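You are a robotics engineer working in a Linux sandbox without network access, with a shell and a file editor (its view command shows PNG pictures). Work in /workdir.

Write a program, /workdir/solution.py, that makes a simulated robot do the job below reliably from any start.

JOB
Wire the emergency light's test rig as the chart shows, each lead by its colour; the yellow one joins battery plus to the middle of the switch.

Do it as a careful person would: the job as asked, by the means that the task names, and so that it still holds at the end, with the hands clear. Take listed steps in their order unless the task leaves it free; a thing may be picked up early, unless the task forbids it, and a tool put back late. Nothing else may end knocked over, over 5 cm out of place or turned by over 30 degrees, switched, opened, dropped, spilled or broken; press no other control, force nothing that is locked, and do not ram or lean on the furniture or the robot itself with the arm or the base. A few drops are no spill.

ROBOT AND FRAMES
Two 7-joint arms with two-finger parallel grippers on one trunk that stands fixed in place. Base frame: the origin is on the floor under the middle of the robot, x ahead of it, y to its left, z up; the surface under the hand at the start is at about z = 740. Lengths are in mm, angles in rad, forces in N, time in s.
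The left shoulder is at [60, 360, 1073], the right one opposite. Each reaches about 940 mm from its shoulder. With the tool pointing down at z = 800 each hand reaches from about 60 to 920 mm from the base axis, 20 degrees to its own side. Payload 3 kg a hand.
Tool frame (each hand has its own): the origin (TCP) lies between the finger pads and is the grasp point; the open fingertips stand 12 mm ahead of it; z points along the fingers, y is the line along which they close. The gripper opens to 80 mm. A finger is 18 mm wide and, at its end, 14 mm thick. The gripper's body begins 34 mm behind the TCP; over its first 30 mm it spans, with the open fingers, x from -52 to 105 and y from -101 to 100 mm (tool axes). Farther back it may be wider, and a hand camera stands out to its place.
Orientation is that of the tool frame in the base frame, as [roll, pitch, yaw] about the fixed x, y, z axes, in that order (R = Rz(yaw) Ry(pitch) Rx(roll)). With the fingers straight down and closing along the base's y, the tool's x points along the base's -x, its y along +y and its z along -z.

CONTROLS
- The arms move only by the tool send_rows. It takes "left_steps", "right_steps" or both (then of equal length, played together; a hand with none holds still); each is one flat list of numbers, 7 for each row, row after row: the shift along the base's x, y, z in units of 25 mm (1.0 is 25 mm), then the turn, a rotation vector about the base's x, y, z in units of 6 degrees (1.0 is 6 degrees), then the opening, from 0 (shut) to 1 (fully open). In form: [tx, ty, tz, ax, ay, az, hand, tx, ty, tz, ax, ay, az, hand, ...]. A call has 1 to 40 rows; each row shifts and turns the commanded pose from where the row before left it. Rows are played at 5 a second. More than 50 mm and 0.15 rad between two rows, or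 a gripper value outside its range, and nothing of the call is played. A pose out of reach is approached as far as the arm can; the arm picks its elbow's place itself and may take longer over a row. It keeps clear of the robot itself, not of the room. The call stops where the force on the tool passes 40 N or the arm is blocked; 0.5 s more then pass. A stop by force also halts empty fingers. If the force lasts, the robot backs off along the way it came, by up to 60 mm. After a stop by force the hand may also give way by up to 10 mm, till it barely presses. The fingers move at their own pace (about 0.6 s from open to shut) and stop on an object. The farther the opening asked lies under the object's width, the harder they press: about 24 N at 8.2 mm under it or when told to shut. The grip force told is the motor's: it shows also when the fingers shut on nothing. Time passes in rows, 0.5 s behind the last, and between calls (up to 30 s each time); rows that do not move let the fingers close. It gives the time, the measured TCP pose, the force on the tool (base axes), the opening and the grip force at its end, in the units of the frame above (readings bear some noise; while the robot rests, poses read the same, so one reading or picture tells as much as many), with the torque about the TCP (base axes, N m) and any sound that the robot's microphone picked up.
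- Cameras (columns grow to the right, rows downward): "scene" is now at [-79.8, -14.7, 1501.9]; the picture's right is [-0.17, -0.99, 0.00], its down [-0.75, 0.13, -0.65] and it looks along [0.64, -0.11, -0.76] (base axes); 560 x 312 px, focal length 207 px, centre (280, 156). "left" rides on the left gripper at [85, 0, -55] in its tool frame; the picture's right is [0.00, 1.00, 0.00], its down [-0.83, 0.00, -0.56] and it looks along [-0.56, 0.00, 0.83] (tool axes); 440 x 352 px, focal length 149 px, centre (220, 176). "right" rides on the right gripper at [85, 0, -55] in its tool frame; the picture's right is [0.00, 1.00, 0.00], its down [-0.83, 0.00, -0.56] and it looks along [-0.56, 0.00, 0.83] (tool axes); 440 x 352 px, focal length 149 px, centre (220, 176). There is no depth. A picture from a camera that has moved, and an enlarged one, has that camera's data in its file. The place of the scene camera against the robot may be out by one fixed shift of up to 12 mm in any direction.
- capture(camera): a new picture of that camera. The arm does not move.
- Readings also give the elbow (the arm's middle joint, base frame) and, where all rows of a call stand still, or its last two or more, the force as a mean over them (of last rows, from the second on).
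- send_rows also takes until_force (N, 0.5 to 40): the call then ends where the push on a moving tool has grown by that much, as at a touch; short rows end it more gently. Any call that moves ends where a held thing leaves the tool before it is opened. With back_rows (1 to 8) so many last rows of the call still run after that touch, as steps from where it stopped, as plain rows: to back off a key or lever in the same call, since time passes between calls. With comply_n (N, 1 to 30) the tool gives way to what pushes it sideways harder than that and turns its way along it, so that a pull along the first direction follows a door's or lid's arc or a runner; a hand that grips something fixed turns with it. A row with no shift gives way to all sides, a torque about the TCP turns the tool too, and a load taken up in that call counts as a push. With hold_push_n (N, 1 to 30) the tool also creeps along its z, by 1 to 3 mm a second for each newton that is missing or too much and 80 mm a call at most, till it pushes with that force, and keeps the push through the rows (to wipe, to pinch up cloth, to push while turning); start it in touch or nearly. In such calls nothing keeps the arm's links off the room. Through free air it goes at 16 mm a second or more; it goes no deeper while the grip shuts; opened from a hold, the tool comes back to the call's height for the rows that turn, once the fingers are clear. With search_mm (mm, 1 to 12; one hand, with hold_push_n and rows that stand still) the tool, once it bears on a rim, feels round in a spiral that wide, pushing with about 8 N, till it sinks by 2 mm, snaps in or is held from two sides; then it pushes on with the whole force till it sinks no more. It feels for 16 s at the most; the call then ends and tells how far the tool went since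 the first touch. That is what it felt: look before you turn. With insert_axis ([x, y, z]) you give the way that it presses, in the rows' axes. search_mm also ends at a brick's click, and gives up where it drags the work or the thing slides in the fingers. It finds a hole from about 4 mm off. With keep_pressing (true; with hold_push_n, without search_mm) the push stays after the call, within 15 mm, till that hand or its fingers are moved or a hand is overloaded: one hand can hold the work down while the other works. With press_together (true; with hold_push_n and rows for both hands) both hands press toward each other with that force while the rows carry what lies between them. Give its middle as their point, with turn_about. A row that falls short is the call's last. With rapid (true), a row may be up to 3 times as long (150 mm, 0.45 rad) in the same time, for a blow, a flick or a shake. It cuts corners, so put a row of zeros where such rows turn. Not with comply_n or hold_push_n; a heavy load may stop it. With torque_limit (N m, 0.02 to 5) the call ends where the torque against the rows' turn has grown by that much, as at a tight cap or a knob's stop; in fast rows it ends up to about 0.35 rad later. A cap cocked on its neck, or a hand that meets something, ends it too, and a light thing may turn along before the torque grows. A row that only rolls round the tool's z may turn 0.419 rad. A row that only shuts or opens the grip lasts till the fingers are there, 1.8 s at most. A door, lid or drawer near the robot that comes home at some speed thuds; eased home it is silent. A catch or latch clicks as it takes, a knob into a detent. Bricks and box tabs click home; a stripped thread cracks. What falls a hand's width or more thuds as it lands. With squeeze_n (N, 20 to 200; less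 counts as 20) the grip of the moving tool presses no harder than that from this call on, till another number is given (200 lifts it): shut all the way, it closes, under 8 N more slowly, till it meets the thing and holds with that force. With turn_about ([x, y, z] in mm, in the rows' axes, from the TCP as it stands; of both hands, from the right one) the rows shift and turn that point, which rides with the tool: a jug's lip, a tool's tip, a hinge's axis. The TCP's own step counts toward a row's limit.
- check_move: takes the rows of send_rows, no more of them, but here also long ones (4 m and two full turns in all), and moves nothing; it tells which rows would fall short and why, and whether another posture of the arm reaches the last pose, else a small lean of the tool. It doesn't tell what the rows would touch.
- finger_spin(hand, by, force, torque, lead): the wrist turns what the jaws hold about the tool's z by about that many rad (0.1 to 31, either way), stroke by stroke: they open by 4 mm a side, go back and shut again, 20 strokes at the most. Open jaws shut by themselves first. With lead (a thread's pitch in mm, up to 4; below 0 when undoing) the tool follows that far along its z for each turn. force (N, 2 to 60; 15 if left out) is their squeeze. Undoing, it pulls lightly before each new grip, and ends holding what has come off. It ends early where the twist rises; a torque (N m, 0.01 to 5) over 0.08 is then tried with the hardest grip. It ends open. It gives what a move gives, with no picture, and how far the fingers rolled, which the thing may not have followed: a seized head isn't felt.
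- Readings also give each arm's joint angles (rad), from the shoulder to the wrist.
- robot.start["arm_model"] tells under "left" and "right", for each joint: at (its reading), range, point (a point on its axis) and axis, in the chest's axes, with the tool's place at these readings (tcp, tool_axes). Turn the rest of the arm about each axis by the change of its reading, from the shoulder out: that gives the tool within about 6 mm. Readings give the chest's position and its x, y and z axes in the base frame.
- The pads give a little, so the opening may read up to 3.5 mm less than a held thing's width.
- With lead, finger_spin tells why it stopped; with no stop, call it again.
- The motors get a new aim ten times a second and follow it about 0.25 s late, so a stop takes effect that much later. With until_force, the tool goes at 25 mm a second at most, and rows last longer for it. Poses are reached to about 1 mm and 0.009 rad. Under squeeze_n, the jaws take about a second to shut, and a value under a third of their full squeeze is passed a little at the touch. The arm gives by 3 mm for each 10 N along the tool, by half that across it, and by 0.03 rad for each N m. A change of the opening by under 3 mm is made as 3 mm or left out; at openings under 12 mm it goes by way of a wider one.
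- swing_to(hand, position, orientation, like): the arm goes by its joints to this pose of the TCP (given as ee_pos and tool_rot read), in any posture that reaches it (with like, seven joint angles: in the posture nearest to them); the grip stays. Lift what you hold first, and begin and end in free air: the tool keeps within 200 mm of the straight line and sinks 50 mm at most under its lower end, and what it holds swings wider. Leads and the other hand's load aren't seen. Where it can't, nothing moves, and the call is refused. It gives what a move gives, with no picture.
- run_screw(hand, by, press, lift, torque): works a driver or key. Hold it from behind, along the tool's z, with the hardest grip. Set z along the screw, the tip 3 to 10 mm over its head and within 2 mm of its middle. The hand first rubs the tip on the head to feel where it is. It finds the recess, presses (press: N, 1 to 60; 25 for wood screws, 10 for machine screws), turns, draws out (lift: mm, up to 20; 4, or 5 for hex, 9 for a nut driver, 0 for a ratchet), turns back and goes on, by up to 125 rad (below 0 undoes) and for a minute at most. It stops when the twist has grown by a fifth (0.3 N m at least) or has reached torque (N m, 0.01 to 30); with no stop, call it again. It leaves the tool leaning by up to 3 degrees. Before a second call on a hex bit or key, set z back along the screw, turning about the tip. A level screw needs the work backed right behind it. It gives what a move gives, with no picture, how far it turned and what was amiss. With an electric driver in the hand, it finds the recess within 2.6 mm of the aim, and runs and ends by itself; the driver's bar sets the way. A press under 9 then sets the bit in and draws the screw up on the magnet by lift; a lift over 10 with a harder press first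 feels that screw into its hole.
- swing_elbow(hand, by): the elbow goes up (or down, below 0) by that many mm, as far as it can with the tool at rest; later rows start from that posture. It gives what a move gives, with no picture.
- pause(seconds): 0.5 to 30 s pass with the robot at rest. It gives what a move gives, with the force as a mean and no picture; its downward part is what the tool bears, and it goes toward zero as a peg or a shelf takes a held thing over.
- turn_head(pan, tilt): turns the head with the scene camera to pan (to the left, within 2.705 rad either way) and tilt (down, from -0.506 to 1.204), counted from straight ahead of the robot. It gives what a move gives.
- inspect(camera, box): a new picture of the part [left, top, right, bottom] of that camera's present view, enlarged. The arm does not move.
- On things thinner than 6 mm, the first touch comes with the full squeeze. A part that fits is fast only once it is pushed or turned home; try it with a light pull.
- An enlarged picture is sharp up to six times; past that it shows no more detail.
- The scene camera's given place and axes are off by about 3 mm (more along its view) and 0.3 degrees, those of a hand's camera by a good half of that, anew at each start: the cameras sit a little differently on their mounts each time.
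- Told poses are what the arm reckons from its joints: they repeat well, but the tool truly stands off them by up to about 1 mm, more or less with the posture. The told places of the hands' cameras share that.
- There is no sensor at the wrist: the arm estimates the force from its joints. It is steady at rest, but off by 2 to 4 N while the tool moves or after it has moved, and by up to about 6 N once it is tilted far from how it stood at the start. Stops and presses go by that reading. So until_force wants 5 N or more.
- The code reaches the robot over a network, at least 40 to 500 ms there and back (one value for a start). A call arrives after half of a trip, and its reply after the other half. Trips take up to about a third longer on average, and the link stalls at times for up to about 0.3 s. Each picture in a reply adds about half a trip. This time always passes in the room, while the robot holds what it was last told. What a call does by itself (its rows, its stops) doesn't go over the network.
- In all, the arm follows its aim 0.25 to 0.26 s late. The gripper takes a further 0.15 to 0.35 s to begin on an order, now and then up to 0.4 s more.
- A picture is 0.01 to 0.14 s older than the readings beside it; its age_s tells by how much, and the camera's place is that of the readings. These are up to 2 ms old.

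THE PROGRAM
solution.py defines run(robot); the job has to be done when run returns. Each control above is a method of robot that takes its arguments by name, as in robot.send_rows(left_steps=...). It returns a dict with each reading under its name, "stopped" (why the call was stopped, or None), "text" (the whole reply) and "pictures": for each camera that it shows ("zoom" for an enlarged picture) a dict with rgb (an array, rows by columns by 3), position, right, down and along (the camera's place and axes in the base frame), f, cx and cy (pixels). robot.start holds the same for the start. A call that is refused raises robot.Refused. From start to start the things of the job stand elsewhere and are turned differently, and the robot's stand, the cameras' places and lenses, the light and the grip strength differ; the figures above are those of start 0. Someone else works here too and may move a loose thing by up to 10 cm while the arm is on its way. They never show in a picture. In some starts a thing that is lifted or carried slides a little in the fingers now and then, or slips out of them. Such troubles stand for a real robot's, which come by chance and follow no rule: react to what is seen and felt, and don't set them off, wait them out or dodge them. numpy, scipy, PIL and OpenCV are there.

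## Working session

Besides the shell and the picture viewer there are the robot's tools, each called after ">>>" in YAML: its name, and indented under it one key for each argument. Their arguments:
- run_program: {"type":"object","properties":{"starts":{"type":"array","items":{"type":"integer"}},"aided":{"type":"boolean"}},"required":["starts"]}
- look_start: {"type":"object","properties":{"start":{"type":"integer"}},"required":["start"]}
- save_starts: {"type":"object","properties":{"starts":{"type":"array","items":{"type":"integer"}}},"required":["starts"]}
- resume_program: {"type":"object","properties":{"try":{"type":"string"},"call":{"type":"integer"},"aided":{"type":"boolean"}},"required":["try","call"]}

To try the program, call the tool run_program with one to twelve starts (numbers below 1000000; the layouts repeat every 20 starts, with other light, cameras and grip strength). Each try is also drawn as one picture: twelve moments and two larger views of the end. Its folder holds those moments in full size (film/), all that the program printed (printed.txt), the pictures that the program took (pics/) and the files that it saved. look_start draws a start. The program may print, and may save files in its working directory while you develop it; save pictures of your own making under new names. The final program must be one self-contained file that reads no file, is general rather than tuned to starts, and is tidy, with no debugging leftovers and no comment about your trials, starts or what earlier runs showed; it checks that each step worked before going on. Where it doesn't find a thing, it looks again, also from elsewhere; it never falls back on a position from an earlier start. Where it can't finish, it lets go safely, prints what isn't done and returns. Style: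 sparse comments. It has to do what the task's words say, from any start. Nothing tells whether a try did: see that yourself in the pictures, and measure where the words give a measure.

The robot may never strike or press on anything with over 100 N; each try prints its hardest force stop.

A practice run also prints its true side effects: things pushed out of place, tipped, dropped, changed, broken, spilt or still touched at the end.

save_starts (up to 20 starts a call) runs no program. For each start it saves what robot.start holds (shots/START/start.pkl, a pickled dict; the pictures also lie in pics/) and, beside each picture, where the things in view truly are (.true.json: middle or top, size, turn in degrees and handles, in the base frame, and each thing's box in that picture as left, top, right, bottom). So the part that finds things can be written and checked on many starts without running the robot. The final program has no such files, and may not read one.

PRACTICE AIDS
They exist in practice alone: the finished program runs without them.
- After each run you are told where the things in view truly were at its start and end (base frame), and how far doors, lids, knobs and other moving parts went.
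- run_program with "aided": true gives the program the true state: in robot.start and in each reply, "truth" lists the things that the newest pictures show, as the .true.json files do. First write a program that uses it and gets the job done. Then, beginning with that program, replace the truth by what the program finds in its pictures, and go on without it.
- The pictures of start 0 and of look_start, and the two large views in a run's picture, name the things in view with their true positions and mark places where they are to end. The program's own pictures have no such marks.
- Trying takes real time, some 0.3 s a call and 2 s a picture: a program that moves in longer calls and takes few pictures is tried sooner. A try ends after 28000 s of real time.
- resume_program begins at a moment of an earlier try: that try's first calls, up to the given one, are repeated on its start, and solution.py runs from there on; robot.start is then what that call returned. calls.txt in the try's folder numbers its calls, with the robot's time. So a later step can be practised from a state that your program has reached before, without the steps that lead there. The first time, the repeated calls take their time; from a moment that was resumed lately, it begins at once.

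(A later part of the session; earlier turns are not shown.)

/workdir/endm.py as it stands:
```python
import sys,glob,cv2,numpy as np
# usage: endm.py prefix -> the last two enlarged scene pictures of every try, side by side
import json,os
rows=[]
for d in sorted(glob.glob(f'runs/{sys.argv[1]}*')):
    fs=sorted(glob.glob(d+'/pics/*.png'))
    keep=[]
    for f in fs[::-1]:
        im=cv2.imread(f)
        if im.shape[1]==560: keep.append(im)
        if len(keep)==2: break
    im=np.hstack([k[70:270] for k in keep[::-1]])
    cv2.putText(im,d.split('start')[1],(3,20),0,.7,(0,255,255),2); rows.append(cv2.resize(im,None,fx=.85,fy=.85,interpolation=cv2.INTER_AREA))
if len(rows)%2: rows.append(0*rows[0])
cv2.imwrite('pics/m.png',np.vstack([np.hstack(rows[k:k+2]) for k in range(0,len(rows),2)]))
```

>>> run_program:
  starts: [910010,911011,912012,913013,914014,915015,916016,917017,918018,919019,920000,921017]

```text
start 910010: the program ran to its end; ended at 461 s after 258 calls; force stops 0; side effects: none; picture: runs/051_start910010/film.png
truly, at the start (base frame, mm): white patch lead middle [367.0, 382.0, 742.0]; white plug middle [452.0, 451.0, 746.0], turned -64.0 degrees; white plug middle [473.0, 408.0, 746.0], turned -64.0 degrees; red patch lead middle [460.0, 320.0, 743.0]; red plug middle [532.0, 339.0, 746.0], turned -94.0 degrees; red plug middle [529.0, 291.0, 746.0], turned -94.0 degrees; black patch lead middle [460.0, 215.0, 743.0]; black plug middle [537.0, 235.0, 746.0], turned -93.0 degrees; black plug middle [534.0, 187.0, 746.0], turned -93.0 degrees; blue patch lead middle [468.0, 51.0, 743.0]; blue plug middle [524.0, 46.0, 746.0], turned -91.0 degrees; blue plug middle [523.0, -3.0, 746.0], turned -91.0 degrees; purple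 patch lead middle [372.0, 35.0, 743.0]; purple plug middle [446.0, 42.0, 746.0], turned -103.0 degrees; purple plug middle [435.0, -4.0, 746.0], turned -103.0 degrees; black patch lead middle [466.0, -96.0, 743.0]
truly, at the end (base frame, mm): white patch lead middle [479.0, 120.0, 759.0]; white plug middle [573.0, 214.0, 776.0], turned -90.0 degrees; white plug middle [573.0, 26.0, 776.0], turned -90.0 degrees; red patch lead middle [503.0, 301.0, 770.0]; red plug middle [573.0, 324.0, 776.0], turned -90.0 degrees; red plug middle [573.0, 278.0, 776.0], turned -90.0 degrees; black patch lead middle [502.0, 301.0, 766.0]; black plug middle [573.0, 356.0, 776.0], turned -90.0 degrees; black plug middle [573.0, 246.0, 776.0], turned -90.0 degrees; blue patch lead middle [517.0, 186.0, 767.0]; blue plug middle [573.0, 182.0, 776.0], turned -90.0 degrees; blue plug middle [573.0, 136.0, 776.0], turned -90.0 degrees; purple patch lead middle [505.0, 35.0, 765.0]; purple plug middle [573.0, 72.0, 776.0], turned -90.0 degrees; purple plug middle [573.0, -6.0, 776.0], turned -90.0 degrees; black patch lead middle [503.0, -60.0, 770.0]

start 911011: the program ran to its end; ended at 419 s after 259 calls; force stops 0; side effects: none; picture: runs/051_start911011/film.png
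truly, at the start (base frame, mm): white patch lead middle [391.0, 298.0, 742.0]; white plug middle [497.0, 321.0, 746.0], turned -87.0 degrees; white plug middle [497.0, 273.0, 746.0], turned -94.0 degrees; red patch lead middle [406.0, 239.0, 743.0]; red plug middle [481.0, 232.0, 746.0], turned -111.0 degrees; red plug middle [462.0, 189.0, 746.0], turned -114.0 degrees; black patch lead middle [426.0, 142.0, 743.0]; black plug middle [505.0, 141.0, 746.0], turned -109.0 degrees; black plug middle [490.0, 95.0, 746.0], turned -109.0 degrees; blue patch lead middle [437.0, 38.0, 743.0]; blue plug middle [511.0, 47.0, 746.0], turned -102.0 degrees; blue plug middle [501.0, 0.0, 746.0], turned -102.0 degrees; purple patch lead middle [472.0, -134.0, 743.0]; purple plug middle [528.0, -139.0, 746.0], turned -92.0 degrees; purple plug middle [527.0, -187.0, 746.0], turned -92.0 degrees; black patch lead middle [359.0, -134.0, 743.0]
truly, at the end (base frame, mm): white patch lead middle [509.0, 37.0, 759.0]; white plug middle [573.0, -74.0, 776.0], turned -90.0 degrees; white plug middle [573.0, 114.0, 776.0], turned -90.0 degrees; red patch lead middle [503.0, 200.0, 770.0]; red plug middle [573.0, 224.0, 776.0], turned -90.0 degrees; red plug middle [573.0, 178.0, 776.0], turned -90.0 degrees; black patch lead middle [502.0, 202.0, 768.0]; black plug middle [573.0, 256.0, 776.0], turned -90.0 degrees; black plug middle [573.0, 146.0, 776.0], turned -91.0 degrees; blue patch lead middle [503.0, 60.0, 770.0]; blue plug middle [573.0, 82.0, 776.0], turned -90.0 degrees; blue plug middle [573.0, 36.0, 776.0], turned -90.0 degrees; purple patch lead middle [513.0, -51.0, 760.0]; purple plug middle [573.0, -28.0, 776.0], turned -90.0 degrees; purple plug middle [573.0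, -106.0, 776.0], turned -90.0 degrees; black patch lead middle [503.0, -162.0, 770.0]

start 912012: the program ran to its end; ended at 483 s after 259 calls; force stops 0; side effects: none; picture: runs/051_start912012/film.png
truly, at the start (base frame, mm): white patch lead middle [390.0, 233.0, 742.0]; white plug middle [473.0, 304.0, 746.0], turned -63.0 degrees; white plug middle [495.0, 261.0, 746.0], turned -63.0 degrees; red patch lead middle [515.0, 122.0, 743.0]; red plug middle [574.0, 166.0, 746.0], turned -70.0 degrees; red plug middle [590.0, 121.0, 746.0], turned -70.0 degrees; black patch lead middle [457.0, 21.0, 745.0]; black plug middle [507.0, 83.0, 746.0], turned -55.0 degrees; black plug middle [534.0, 43.0, 746.0], turned -55.0 degrees; blue patch lead middle [455.0, -33.0, 744.0]; blue plug middle [524.0, -8.0, 747.0], turned -90.0 degrees; blue plug middle [527.0, -55.0, 746.0], turned -88.0 degrees; purple patch lead middle [393.0, -110.0, 743.0]; purple plug middle [465.0, -87.0, 746.0], turned -91.0 degrees; purple plug middle [464.0, -135.0, 746.0], turned -91.0 degrees; black patch lead middle [508.0, -213.0, 743.0]
truly, at the end (base frame, mm): white patch lead middle [529.0, -29.0, 759.0]; white plug middle [623.0, 64.0, 776.0], turned -90.0 degrees; white plug middle [623.0, -124.0, 776.0], turned -90.0 degrees; red patch lead middle [553.0, 155.0, 770.0]; red plug middle [623.0, 174.0, 776.0], turned -90.0 degrees; red plug middle [623.0, 128.0, 776.0], turned -90.0 degrees; black patch lead middle [554.0, 149.0, 761.0]; black plug middle [623.0, 206.0, 775.0], turned -90.0 degrees; black plug middle [623.0, 96.0, 776.0], turned -90.0 degrees; blue patch lead middle [553.0, 10.0, 770.0]; blue plug middle [623.0, 32.0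, 776.0], turned -90.0 degrees; blue plug middle [623.0, -14.0, 776.0], turned -90.0 degrees; purple patch lead middle [555.0, -118.0, 767.0]; purple plug middle [623.0, -78.0, 776.0], turned -89.0 degrees; purple plug middle [623.0, -156.0, 776.0], turned -90.0 degrees; black patch lead middle [553.0, -212.0, 770.0]

start 913013: the program ran to its end; ended at 407 s after 256 calls; force stops 0; side effects: none; picture: runs/051_start913013/film.png
truly, at the start (base frame, mm): white patch lead middle [347.0, 492.0, 742.0]; white plug middle [450.0, 455.0, 746.0], turned -122.0 degrees; white plug middle [425.0, 415.0, 746.0], turned -122.0 degrees; red patch lead middle [350.0, 327.0, 743.0]; red plug middle [421.0, 350.0, 746.0], turned -91.0 degrees; red plug middle [420.0, 302.0, 746.0], turned -91.0 degrees; black patch lead middle [405.0, 220.0, 743.0]; black plug middle [484.0, 233.0, 746.0], turned -98.0 degrees; black plug middle [477.0, 186.0, 746.0], turned -98.0 degrees; blue patch lead middle [314.0, 165.0, 743.0]; blue plug middle [385.0, 142.0, 746.0], turned -127.0 degrees; blue plug middle [356.0, 104.0, 746.0], turned -127.0 degrees; purple patch lead middle [403.0, 85.0, 743.0]; purple plug middle [475.0, 114.0, 746.0], turned -94.0 degrees; purple plug middle [471.0, 66.0, 746.0], turned -94.0 degrees; black patch lead middle [418.0, -94.0, 743.0]
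truly, at the end (base frame, mm): white patch lead middle [429.0, 120.0, 759.0]; white plug middle [523.0, 214.0, 776.0], turned -90.0 degrees; white plug middle [523.0, 26.0, 776.0], turned -90.0 degrees; red patch lead middle [453.0, 300.0, 771.0]; red plug middle [523.0, 324.0, 776.0], turned -89.0 degrees; red plug middle [523.0, 278.0, 776.0], turned -90.0 degrees; black patch lead middle [453.0, 302.0, 766.0]; black plug middle [523.0, 356.0, 776.0], turned -90.0 degrees; black plug middle [523.0, 246.0, 776.0], turned -90.0 degrees; blue patch lead middle [454.0, 160.0, 764.0]; blue plug middle [523.0, 182.0, 776.0], turned -90.0 degrees; blue plug middle [523.0, 136.0, 776.0], turned -90.0 degrees; purple patch lead middle [456.0, 26.0, 766.0]; purple plug middle [523.0, 72.0, 776.0], turned -90.0 degrees; purple plug middle [523.0, -6.0, 776.0], turned -90.0 degrees; black patch lead middle [453.0, -60.0, 771.0]

start 914014: the program ran to its end; ended at 520 s after 292 calls; force stops 0; side effects: none; picture: runs/051_start914014/film.png
truly, at the start (base frame, mm): white patch lead middle [529.0, 286.0, 742.0]; white plug middle [633.0, 314.0, 746.0], turned -77.0 degrees; white plug middle [636.0, 270.0, 746.0], turned -89.0 degrees; red patch lead middle [543.0, 211.0, 743.0]; red plug middle [616.0, 228.0, 746.0], turned -93.0 degrees; red plug middle [611.0, 181.0, 746.0], turned -96.0 degrees; black patch lead middle [557.0, 95.0, 743.0]; black plug middle [624.0, 138.0, 746.0], turned -75.0 degrees; black plug middle [637.0, 92.0, 746.0], turned -75.0 degrees; blue patch lead middle [447.0, -4.0, 743.0]; blue plug middle [520.0, 13.0, 746.0], turned -95.0 degrees; blue plug middle [515.0, -35.0, 746.0], turned -95.0 degrees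; purple patch lead middle [549.0, -44.0, 743.0]; purple plug middle [605.0, 10.0, 746.0], turned -82.0 degrees; purple plug middle [611.0, -38.0, 746.0], turned -82.0 degrees; black patch lead middle [455.0, -239.0, 743.0]
truly, at the end (base frame, mm): white patch lead middle [579.0, -29.0, 759.0]; white plug middle [673.0, 64.0, 776.0], turned -90.0 degrees; white plug middle [673.0, -124.0, 776.0], turned -90.0 degrees; red patch lead middle [603.0, 151.0, 767.0]; red plug middle [673.0, 174.0, 776.0], turned -90.0 degrees; red plug middle [673.0, 128.0, 776.0], turned -90.0 degrees; black patch lead middle [603.0, 146.0, 769.0]; black plug middle [673.0, 206.0, 776.0], turned -90.0 degrees; black plug middle [673.0, 96.0, 776.0], turned -90.0 degrees; blue patch lead middle [604.0, 11.0, 765.0]; blue plug middle [673.0, 32.0, 776.0], turned -90.0 degrees; blue plug middle [673.0, -14.0, 776.0], turned -90.0 degrees; purple patch lead middle [609.0, -132.0, 766.0]; purple plug middle [673.0, -78.0, 776.0], turned -90.0 degrees; purple plug middle [673.0, -156.0, 776.0], turned -90.0 degrees; black patch lead middle [603.0, -210.0, 770.0]

start 915015: the program ran to its end; ended at 426 s after 254 calls; force stops 0; side effects: none; picture: runs/051_start915015/film.png
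truly, at the start (base frame, mm): white patch lead middle [390.0, 433.0, 742.0]; white plug middle [499.0, 432.0, 746.0], turned -104.0 degrees; white plug middle [488.0, 385.0, 746.0], turned -104.0 degrees; red patch lead middle [264.0, 220.0, 743.0]; red plug middle [318.0, 271.0, 746.0], turned -65.0 degrees; red plug middle [338.0, 228.0, 746.0], turned -65.0 degrees; black patch lead middle [408.0, 90.0, 743.0]; black plug middle [469.0, 142.0, 746.0], turned -67.0 degrees; black plug middle [487.0, 97.0, 746.0], turned -67.0 degrees; blue patch lead middle [348.0, 60.0, 744.0]; blue plug middle [419.0, 85.0, 746.0], turned -89.0 degrees; blue plug middle [419.0, 34.0, 746.0], turned -92.0 degrees; purple patch lead middle [277.0, -28.0, 743.0]; purple plug middle [341.0, 11.0, 746.0], turned -78.0 degrees; purple plug middle [352.0, -36.0, 746.0], turned -78.0 degrees; black patch lead middle [353.0, -145.0, 743.0]
truly, at the end (base frame, mm): white patch lead middle [429.0, 71.0, 759.0]; white plug middle [523.0, 164.0, 776.0], turned -90.0 degrees; white plug middle [523.0, -24.0, 776.0], turned -90.0 degrees; red patch lead middle [453.0, 250.0, 769.0]; red plug middle [523.0, 274.0, 776.0], turned -90.0 degrees; red plug middle [523.0, 228.0, 776.0], turned -90.0 degrees; black patch lead middle [454.0, 251.0, 760.0]; black plug middle [523.0, 306.0, 776.0], turned -90.0 degrees; black plug middle [523.0, 196.0, 776.0], turned -90.0 degrees; blue patch lead middle [453.0, 110.0, 770.0]; blue plug middle [523.0, 132.0, 776.0], turned -90.0 degrees; blue plug middle [523.0, 86.0, 776.0], turned -90.0 degrees; purple patch lead middle [455.0, -17.0, 767.0]; purple plug middle [523.0, 22.0, 776.0], turned -90.0 degrees; purple plug middle [523.0, -56.0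, 776.0], turned -90.0 degrees; black patch lead middle [453.0, -111.0, 769.0]

start 916016: the program ran to its end; ended at 421 s after 246 calls; force stops 0; side effects: none; picture: runs/051_start916016/film.png
truly, at the start (base frame, mm): white patch lead middle [402.0, 398.0, 742.0]; white plug middle [484.0, 470.0, 746.0], turned -61.0 degrees; white plug middle [507.0, 428.0, 746.0], turned -61.0 degrees; red patch lead middle [531.0, 391.0, 743.0]; red plug middle [585.0, 443.0, 746.0], turned -65.0 degrees; red plug middle [605.0, 399.0, 746.0], turned -65.0 degrees; black patch lead middle [478.0, 336.0, 743.0]; black plug middle [558.0, 330.0, 746.0], turned -112.0 degrees; black plug middle [540.0, 285.0, 746.0], turned -112.0 degrees; blue patch lead middle [500.0, 157.0, 743.0]; blue plug middle [574.0, 151.0, 746.0], turned -113.0 degrees; blue plug middle [555.0, 107.0, 746.0], turned -113.0 degrees; purple patch lead middle [419.0, 23.0, 743.0]; purple plug middle [480.0, 66.0, 746.0], turned -74.0 degrees; purple plug middle [494.0, 20.0, 746.0], turned -74.0 degrees; black patch lead middle [511.0, -95.0, 743.0]
truly, at the end (base frame, mm): white patch lead middle [529.0, 120.0, 759.0]; white plug middle [623.0, 214.0, 776.0], turned -90.0 degrees; white plug middle [623.0, 26.0, 776.0], turned -90.0 degrees; red patch lead middle [554.0, 301.0, 765.0]; red plug middle [623.0, 324.0, 776.0], turned -90.0 degrees; red plug middle [623.0, 278.0, 776.0], turned -90.0 degrees; black patch lead middle [552.0, 299.0, 762.0]; black plug middle [622.0, 356.0, 775.0], turned -91.0 degrees; black plug middle [623.0, 246.0, 776.0], turned -90.0 degrees; blue patch lead middle [553.0, 160.0, 770.0]; blue plug middle [623.0, 182.0, 776.0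], turned -90.0 degrees; blue plug middle [623.0, 136.0, 776.0], turned -90.0 degrees; purple patch lead middle [555.0, 32.0, 767.0]; purple plug middle [623.0, 72.0, 776.0], turned -90.0 degrees; purple plug middle [623.0, -6.0, 776.0], turned -90.0 degrees; black patch lead middle [553.0, -60.0, 770.0]

start 917017: the program ran to its end; ended at 509 s after 301 calls; force stops 0; side effects: none; picture: runs/051_start917017/film.png
truly, at the start (base frame, mm): white patch lead middle [553.0, 389.0, 742.0]; white plug middle [656.0, 424.0, 746.0], turned -83.0 degrees; white plug middle [661.0, 377.0, 746.0], turned -83.0 degrees; red patch lead middle [520.0, 327.0, 743.0]; red plug middle [594.0, 333.0, 746.0], turned -105.0 degrees; red plug middle [582.0, 286.0, 746.0], turned -105.0 degrees; black patch lead middle [605.0, 175.0, 743.0]; black plug middle [661.0, 232.0, 746.0], turned -62.0 degrees; black plug middle [683.0, 190.0, 746.0], turned -62.0 degrees; blue patch lead middle [602.0, 73.0, 743.0]; blue plug middle [660.0, 120.0, 746.0], turned -71.0 degrees; blue plug middle [676.0, 74.0, 746.0], turned -71.0 degrees; purple patch lead middle [617.0, -31.0, 743.0]; purple plug middle [687.0, -5.0, 746.0], turned -89.0 degrees; purple plug middle [688.0, -53.0, 746.0], turned -89.0 degrees; black patch lead middle [531.0, -111.0, 743.0]
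truly, at the end (base frame, mm): white patch lead middle [629.0, 71.0, 759.0]; white plug middle [723.0, 164.0, 776.0], turned -90.0 degrees; white plug middle [723.0, -24.0, 776.0], turned -90.0 degrees; red patch lead middle [657.0, 258.0, 759.0]; red plug middle [723.0, 274.0, 776.0], turned -90.0 degrees; red plug middle [723.0, 228.0, 776.0], turned -90.0 degrees; black patch lead middle [686.0, 237.0, 758.0]; black plug middle [723.0, 306.0, 776.0], turned -90.0 degrees; black plug middle [723.0, 196.0, 777.0], turned -89.0 degrees; blue patch lead middle [653.0, 110.0, 770.0]; blue plug middle [723.0, 132.0, 776.0], turned -90.0 degrees; blue plug middle [723.0, 86.0, 776.0], turned -90.0 degrees; purple patch lead middle [655.0, -15.0, 767.0]; purple plug middle [723.0, 22.0, 776.0], turned -90.0 degrees; purple plug middle [723.0, -56.0, 777.0], turned -92.0 degrees; black patch lead middle [654.0, -109.0, 765.0]
Setback with the red lead: something is in front of relay 86.

start 918018: the program ran to its end; ended at 410 s after 252 calls; force stops 0; side effects: none; picture: runs/051_start918018/film.png
truly, at the start (base frame, mm): white patch lead middle [376.0, 293.0, 742.0]; white plug middle [469.0, 349.0, 746.0], turned -72.0 degrees; white plug middle [484.0, 304.0, 746.0], turned -72.0 degrees; red patch lead middle [396.0, 265.0, 745.0]; red plug middle [470.0, 258.0, 746.0], turned -113.0 degrees; red plug middle [451.0, 214.0, 746.0], turned -114.0 degrees; black patch lead middle [446.0, 174.0, 743.0]; black plug middle [526.0, 181.0, 746.0], turned -103.0 degrees; black plug middle [515.0, 134.0, 746.0], turned -103.0 degrees; blue patch lead middle [390.0, 64.0, 743.0]; blue plug middle [465.0, 58.0, 746.0], turned -113.0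 degrees; blue plug middle [446.0, 14.0, 746.0], turned -113.0 degrees; purple patch lead middle [393.0, -65.0, 743.0]; purple plug middle [464.0, -44.0, 746.0], turned -92.0 degrees; purple plug middle [462.0, -92.0, 746.0], turned -92.0 degrees; black patch lead middle [441.0, -217.0, 743.0]
truly, at the end (base frame, mm): white patch lead middle [479.0, 21.0, 759.0]; white plug middle [573.0, 114.0, 776.0], turned -90.0 degrees; white plug middle [573.0, -74.0, 776.0], turned -90.0 degrees; red patch lead middle [504.0, 204.0, 764.0]; red plug middle [573.0, 224.0, 775.0], turned -91.0 degrees; red plug middle [573.0, 178.0, 776.0], turned -90.0 degrees; black patch lead middle [503.0, 199.0, 765.0]; black plug middle [573.0, 256.0, 776.0], turned -90.0 degrees; black plug middle [573.0, 146.0, 776.0], turned -90.0 degrees; blue patch lead middle [503.0, 60.0, 769.0]; blue plug middle [573.0, 82.0, 776.0], turned -90.0 degrees; blue plug middle [573.0, 36.0, 776.0], turned -90.0 degrees; purple patch lead middle [505.0, -66.0, 765.0]; purple plug middle [573.0, -28.0, 776.0], turned -90.0 degrees; purple plug middle [573.0, -106.0, 776.0], turned -90.0 degrees; black patch lead middle [503.0, -160.0, 771.0]

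start 919019: the program ran to its end; ended at 452 s after 252 calls; force stops 0; side effects: none; picture: runs/051_start919019/film.png
truly, at the start (base frame, mm): white patch lead middle [339.0, 276.0, 742.0]; white plug middle [427.0, 340.0, 746.0], turned -67.0 degrees; white plug middle [446.0, 296.0, 746.0], turned -67.0 degrees; red patch lead middle [320.0, 202.0, 743.0]; red plug middle [392.0, 223.0, 746.0], turned -93.0 degrees; red plug middle [390.0, 175.0, 746.0], turned -93.0 degrees; black patch lead middle [420.0, 144.0, 743.0]; black plug middle [502.0, 140.0, 746.0], turned -118.0 degrees; black plug middle [479.0, 98.0, 746.0], turned -118.0 degrees; blue patch lead middle [391.0, 41.0, 743.0]; blue plug middle [465.0, 31.0, 746.0], turned -116.0 degrees; blue plug middle [443.0, -12.0, 746.0], turned -116.0 degrees; purple patch lead middle [400.0, -126.0, 743.0]; purple plug middle [442.0, -64.0, 746.0], turned -53.0 degrees; purple plug middle [471.0, -103.0, 746.0], turned -53.0 degrees; black patch lead middle [365.0, -185.0, 743.0]
truly, at the end (base frame, mm): white patch lead middle [479.0, 20.0, 759.0]; white plug middle [573.0, 114.0, 776.0], turned -90.0 degrees; white plug middle [573.0, -74.0, 776.0], turned -90.0 degrees; red patch lead middle [503.0, 204.0, 767.0]; red plug middle [573.0, 224.0, 776.0], turned -90.0 degrees; red plug middle [573.0, 178.0, 776.0], turned -90.0 degrees; black patch lead middle [502.0, 196.0, 769.0]; black plug middle [573.0, 256.0, 776.0], turned -90.0 degrees; black plug middle [573.0, 146.0, 776.0], turned -90.0 degrees; blue patch lead middle [503.0, 59.0, 770.0]; blue plug middle [573.0, 82.0, 776.0], turned -90.0 degrees; blue plug middle [573.0, 36.0, 776.0], turned -90.0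 degrees; purple patch lead middle [505.0, -67.0, 766.0]; purple plug middle [573.0, -28.0, 776.0], turned -90.0 degrees; purple plug middle [573.0, -106.0, 776.0], turned -90.0 degrees; black patch lead middle [503.0, -160.0, 770.0]

start 920000: the program ran to its end; ended at 461 s after 284 calls; force stops 0; side effects: none; picture: runs/051_start920000/film.png
truly, at the start (base frame, mm): white patch lead middle [591.0, 301.0, 742.0]; white plug middle [699.0, 288.0, 746.0], turned -110.0 degrees; white plug middle [683.0, 242.0, 746.0], turned -110.0 degrees; red patch lead middle [514.0, 124.0, 743.0]; red plug middle [569.0, 175.0, 746.0], turned -65.0 degrees; red plug middle [589.0, 132.0, 746.0], turned -65.0 degrees; black patch lead middle [578.0, 101.0, 743.0]; black plug middle [659.0, 118.0, 746.0], turned -111.0 degrees; black plug middle [642.0, 73.0, 746.0], turned -111.0 degrees; blue patch lead middle [519.0, -36.0, 743.0]; blue plug middle [580.0, 6.0, 746.0], turned -74.0 degrees; blue plug middle [593.0, -40.0, 746.0], turned -74.0 degrees; purple patch lead middle [550.0, -127.0, 743.0]; purple plug middle [623.0, -111.0, 746.0], turned -96.0 degrees; purple plug middle [618.0, -159.0, 746.0], turned -96.0 degrees; black patch lead middle [531.0, -303.0, 743.0]
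truly, at the end (base frame, mm): white patch lead middle [629.0, -29.0, 759.0]; white plug middle [723.0, 64.0, 776.0], turned -90.0 degrees; white plug middle [723.0, -124.0, 776.0], turned -90.0 degrees; red patch lead middle [653.0, 153.0, 768.0]; red plug middle [723.0, 174.0, 776.0], turned -90.0 degrees; red plug middle [723.0, 128.0, 776.0], turned -90.0 degrees; black patch lead middle [655.0, 141.0, 764.0]; black plug middle [723.0, 206.0, 776.0], turned -90.0 degrees; black plug middle [723.0, 96.0, 776.0], turned -90.0 degrees; blue patch lead middle [653.0, 10.0, 770.0]; blue plug middle [723.0, 32.0, 776.0], turned -90.0 degrees; blue plug middle [723.0, -14.0, 776.0], turned -90.0 degrees; purple patch lead middle [655.0, -114.0, 765.0]; purple plug middle [723.0, -78.0, 776.0], turned -90.0 degrees; purple plug middle [723.0, -155.0, 775.0], turned -90.0 degrees; black patch lead middle [653.0, -209.0, 771.0]
Setback with the red lead: the left arm was stopped: stopped in row 4 (left hand): the held thing left the tool; the commanded pose is now the measured one.

start 921017: the program ran to its end; ended at 436 s after 270 calls; force stops 0; side effects: none; picture: runs/051_start921017/film.png
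truly, at the start (base frame, mm): white patch lead middle [553.0, 389.0, 742.0]; white plug middle [656.0, 424.0, 746.0], turned -83.0 degrees; white plug middle [661.0, 377.0, 746.0], turned -83.0 degrees; red patch lead middle [520.0, 327.0, 743.0]; red plug middle [594.0, 333.0, 746.0], turned -105.0 degrees; red plug middle [582.0, 286.0, 746.0], turned -105.0 degrees; black patch lead middle [605.0, 175.0, 743.0]; black plug middle [661.0, 232.0, 746.0], turned -62.0 degrees; black plug middle [683.0, 190.0, 746.0], turned -62.0 degrees; blue patch lead middle [602.0, 73.0, 743.0]; blue plug middle [660.0, 120.0, 746.0], turned -71.0 degrees; blue plug middle [676.0, 74.0, 746.0], turned -71.0 degrees; purple patch lead middle [617.0, -31.0, 743.0]; purple plug middle [687.0, -5.0, 746.0], turned -89.0 degrees; purple plug middle [688.0, -53.0, 746.0], turned -89.0 degrees; black patch lead middle [531.0, -111.0, 743.0]
truly, at the end (base frame, mm): white patch lead middle [629.0, 71.0, 759.0]; white plug middle [723.0, 164.0, 776.0], turned -90.0 degrees; white plug middle [723.0, -24.0, 776.0], turned -90.0 degrees; red patch lead middle [654.0, 253.0, 766.0]; red plug middle [723.0, 274.0, 775.0], turned -90.0 degrees; red plug middle [723.0, 228.0, 776.0], turned -90.0 degrees; black patch lead middle [653.0, 252.0, 764.0]; black plug middle [723.0, 306.0, 776.0], turned -90.0 degrees; black plug middle [723.0, 196.0, 776.0], turned -90.0 degrees; blue patch lead middle [653.0, 110.0, 771.0]; blue plug middle [723.0, 132.0, 776.0], turned -90.0 degrees; blue plug middle [723.0, 86.0, 776.0], turned -90.0 degrees; purple patch lead middle [655.0, -16.0, 766.0]; purple plug middle [723.0, 22.0, 776.0], turned -90.0 degrees; purple plug middle [723.0, -56.0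, 776.0], turned -90.0 degrees; black patch lead middle [654.0, -111.0, 765.0]
```

```bash
cd /workdir && python endm.py 051 && for d in runs/051_*; do echo "$d: $(cat $d/printed.txt | head -5)"; done; ls runs/051_start920000; md5sum solution.py
```

```text
runs/051_start910010: 
runs/051_start911011: 
runs/051_start912012: 
runs/051_start913013: 
runs/051_start914014: 
runs/051_start915015: 
runs/051_start916016: 
runs/051_start917017: Setback with the red lead: something is in front of relay 86.
runs/051_start918018: 
runs/051_start919019: 
runs/051_start920000: Setback with the red lead: the left arm was stopped: stopped in row 4 (left hand): the held thing left the tool; the commanded pose is now the measured one.
runs/051_start921017: 
calls.txt
film
film.png
pics
printed.txt
solution.py
d5b732c71ee2e7883430b3c8decb0592  solution.py
```

View /workdir/pics/m.png

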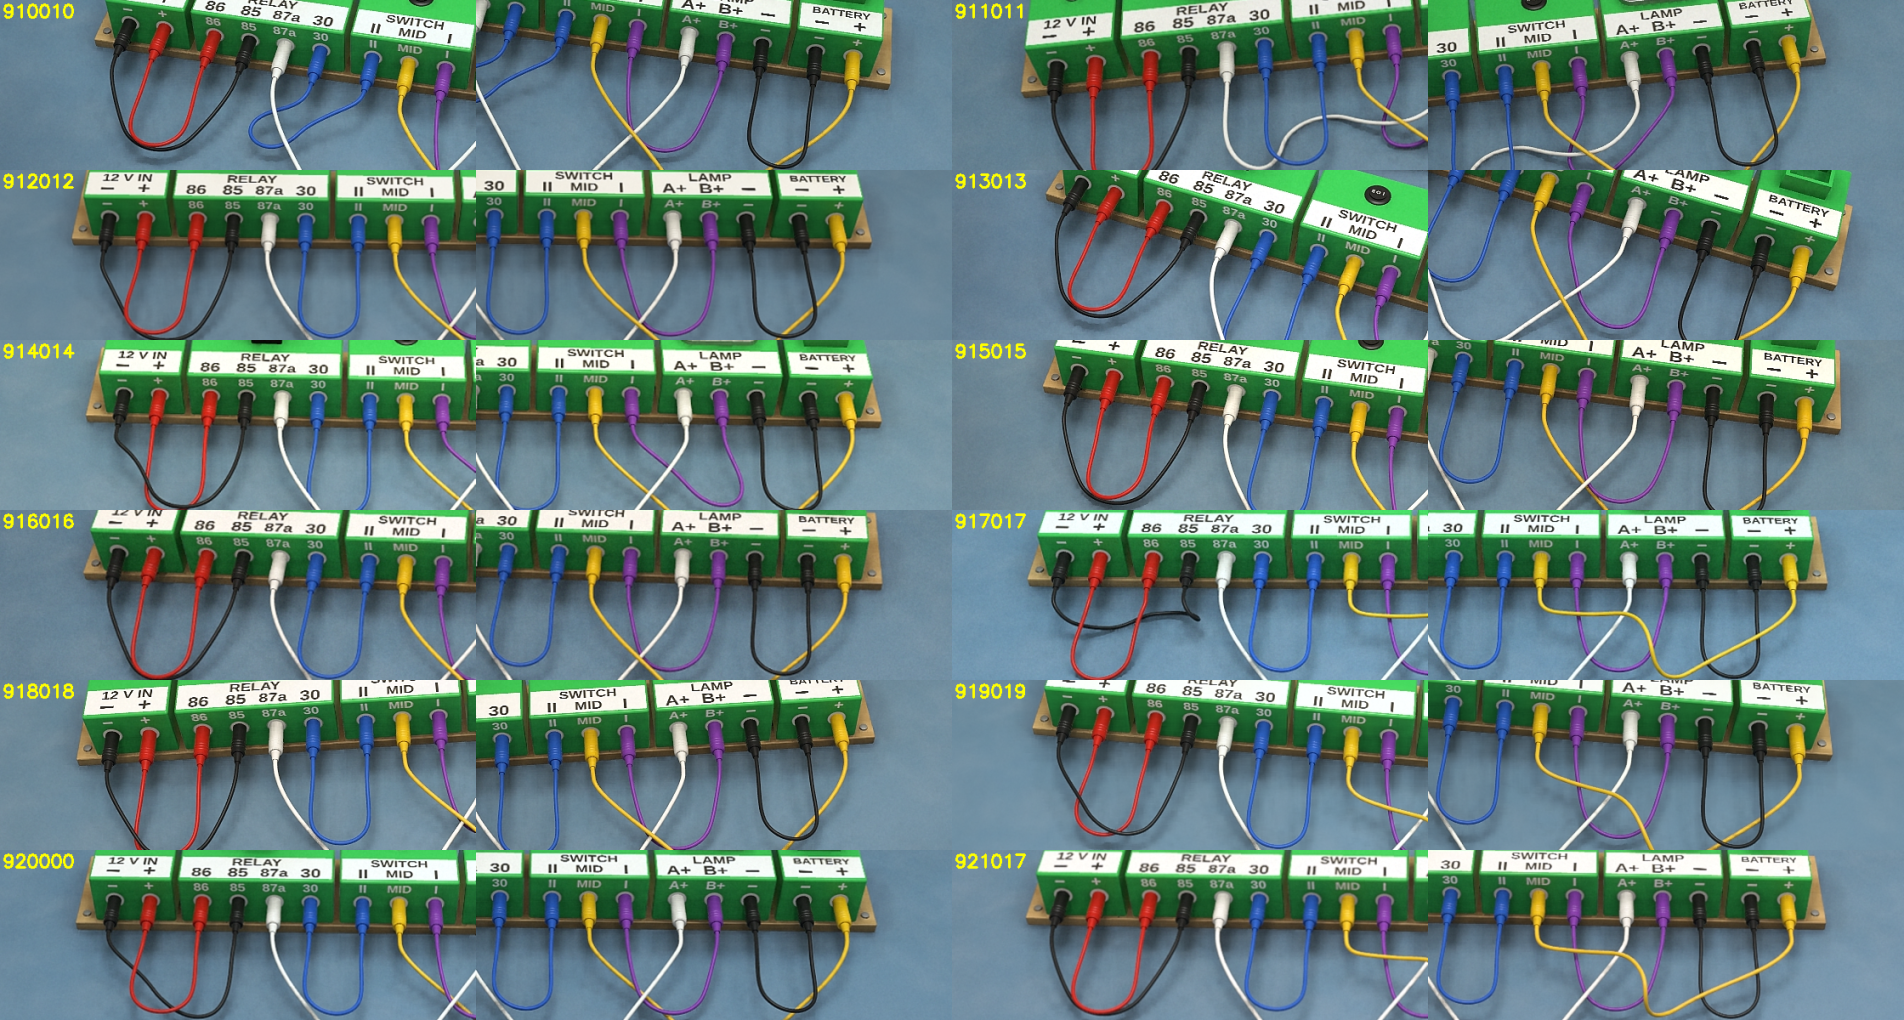

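```bash
cd /workdir && grep -n -i "left the tool\|stopped" runs/051_start920000/calls.txt | cut -c1-260 | head -20; head -3 runs/051_start920000/calls.txt | cut -c1-250; ls runs/051_start920000/pics | grep png | head -70 | tr '\n' ' '; grep -n "in front of" -B12 -A4 solution.py | head -70
```

```text
1 2.1 s send_rows
2 2.2 s capture
3 2.3 s inspect
000_left.png 000_right.png 000_scene.png 002_scene.png 003_zoom.png 005_zoom.png 006_left.png 007_zoom.png 008_right.png 009_zoom.png 010_zoom.png 013_zoom.png 016_zoom.png 018_zoom.png 026_zoom.png 033_zoom.png 036_zoom.png 038_zoom.png 047_zoom.png 053_zoom.png 056_zoom.png 058_zoom.png 068_zoom.png 069_zoom.png 070_zoom.png 073_zoom.png 075_zoom.png 083_zoom.png 090_zoom.png 093_zoom.png 095_zoom.png 103_zoom.png 109_zoom.png 112_zoom.png 114_zoom.png 122_zoom.png 128_zoom.png 130_zoom.png 132_zoom.png 140_zoom.png 147_zoom.png 150_zoom.png 152_zoom.png 160_zoom.png 165_zoom.png 168_zoom.png 170_zoom.png 177_zoom.png 183_zoom.png 185_zoom.png 187_zoom.png 203_zoom.png 209_zoom.png 211_zoom.png 213_zoom.png 221_zoom.png 227_zoom.png 230_zoom.png 232_zoom.png 244_zoom.png 245_zoom.png 246_zoom.png 248_zoom.png 250_zoom.png 261_zoom.png 266_zoom.png 268_zoom.png 271_zoom.png 278_zoom.png 284_zoom.png 242-    score = cv2.matchTemplate(edges, -edges[:, margin:-margin][:, ::-1].copy(), cv2.TM_CCORR_NORMED)[0]
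243-    best = 1 + np.argmax(score[1:-1])
244-    return (best + vertex(*score[best - 1:best + 2]) - margin) * cell / 2
245-
246-
247-@dataclass
248-class Rig:
249-    """The middle of the row of sockets, and the yaw in which plugs go in."""
250-    middle: np.ndarray
251-    yaw: float
252-
253-    def point(self, u, v, z=None):
254:        """The place u to the right of the middle and v in front of the face."""
255-        u, v = np.broadcast_arrays(u, v)
256-        place = self.middle - u[..., None] * across(self.yaw) - v[..., None] * heading(self.yaw)
257-        if z is not None:
258-            place[..., 2] = z
--
664-
665-@dataclass(eq=False)
666-class Stage:
667-    """A lead as it lies now or is expected to lie: its filled sockets, its loose plugs and its course on the bench."""
668-    lead: Lead
669-    seated: tuple
670-    plugs: list
671-    course: np.ndarray
672-    laid_at: float = np.inf
673-    moves: tuple = ()
674-
675-    def loop_gap(self, rig, places):
676:        """How far places are from the part of the lead that floats in front of its sockets."""
677-        if not self.seated:
678-            return np.full(places.shape[:-1], np.inf)
679-        ends = SOCKET_U[list(self.seated)]
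680-        (u, v), half = rig.local(places), np.ptp(ends) / 2
--
773-                rest = least(state[:k] + (move.after,) + state[k + 1:])
774-                yield move.cost + sum(clashes(move, other) for other in others) + rest, move
775-
776-    @cache
777-    def least(state):
778-        return min((cost for cost, _ in options(state)), default=0.0)
779-
780-    return min(options(tuple(stages)), key=lambda option: option[0] + 30 * setbacks[option[1].before.lead])[1]
781-
782-
783-PARK = {hand: np.array([400.0, 450.0 * SIDE[hand], 1100.0]) for hand in HANDS}
784-STANDOFF = 24.0
785:# The way down with a hanging lead: how far beyond the socket, in front of the face and above the carrying height.
786-SHORT_HOP = np.array([(-100, 145, 274), (-100, 145, 194), (-30, 145, 104), (40, 150, 20), (70, 155, -30), (60, 140, 0)])
787-LONG_HOP = np.array([(-130, 180, 356), (-130, 180, 252), (-40, 180, 135), (65, 180, 44), (160, 180, 0), (50, 180, 0)])
788-MOST_SETBACKS = 12
789-
--
1066-        rings = find_rings(view, self.rig, (u - 6, u + 6), 7)
1067-        return self.rig.local(view.on_level(rings[0], SOCKET_Z))[0] if len(rings) else u
1068-
1069-    def seat(self, hand, socket, ahead, below):
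1070-        """Push the held plug home. Its tip is so far ahead of the TCP and so far below it."""
1071-        body, rig, height = self.body, self.rig, SOCKET_Z + below
1072-        self.move(hand, [(rig.point(SOCKET_U[socket], ahead + STANDOFF, height), rig.yaw)], 60)
1073-        u = self.aim(hand, socket)
1074-        body.heard = body.heard.replace("snap", "")
1075-        body.go(hand, rig.point(u, ahead + 6, height), rig.yaw, 25, until_force=9)
1076-        if rig.local(body.place(hand))[1] > ahead + 11:
1077-            body.go(hand, rig.point(u, ahead + STANDOFF, height), None, 30)
1078:            raise Trouble(f"something is in front of {SOCKETS[socket]}")
1079-        if socket not in self.missed:
1080-            body.go(hand, rig.point(u, ahead - 16, height), rig.yaw, 9, until_force=27)
1081-        # A plug that sits far aslant in the fingers forces the hand down, and has to be taken anew.
```

View /workdir/runs/051_start920000/film.png

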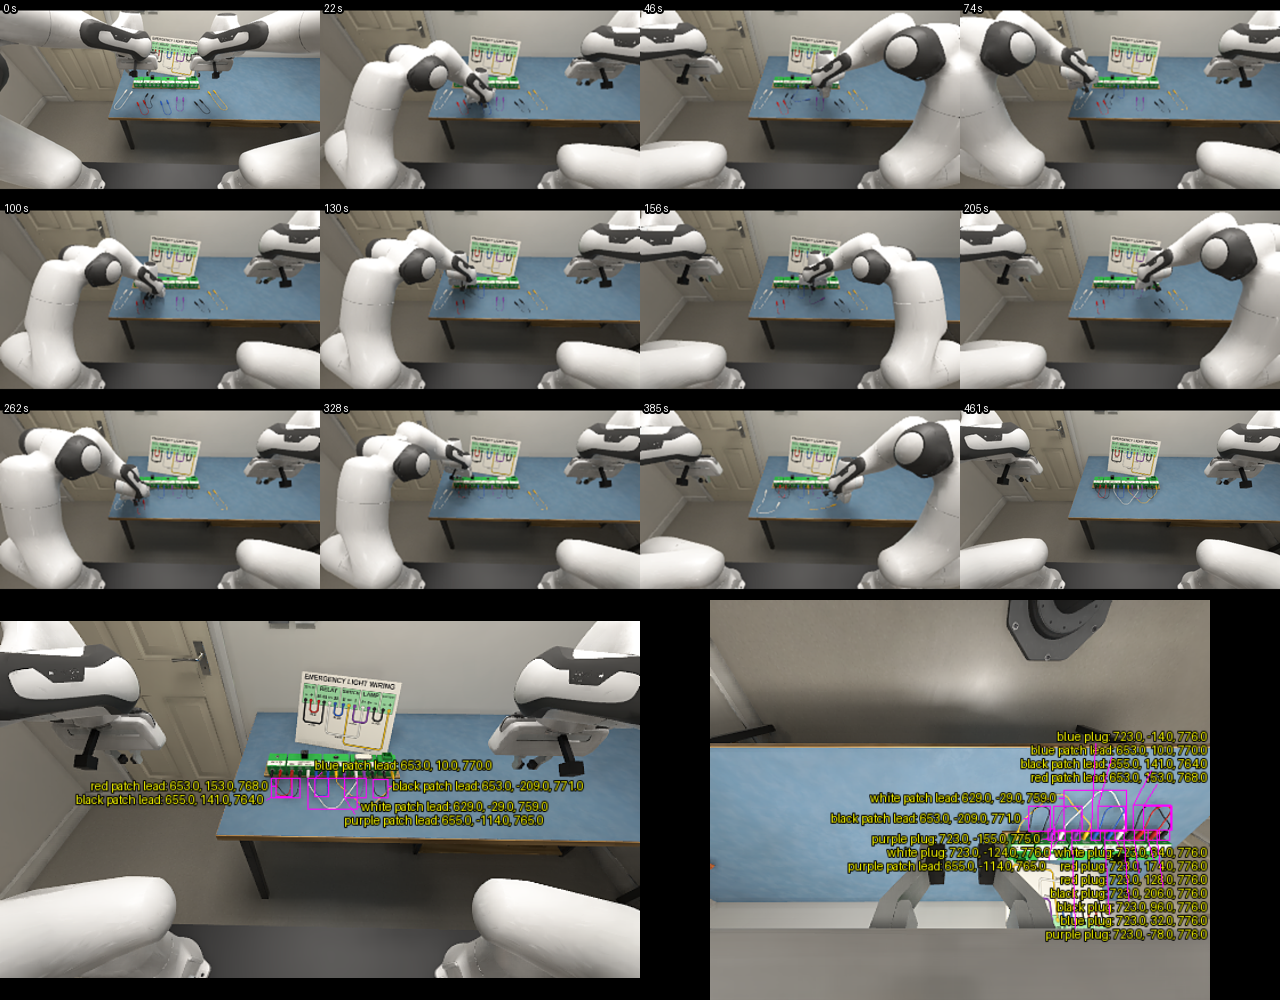

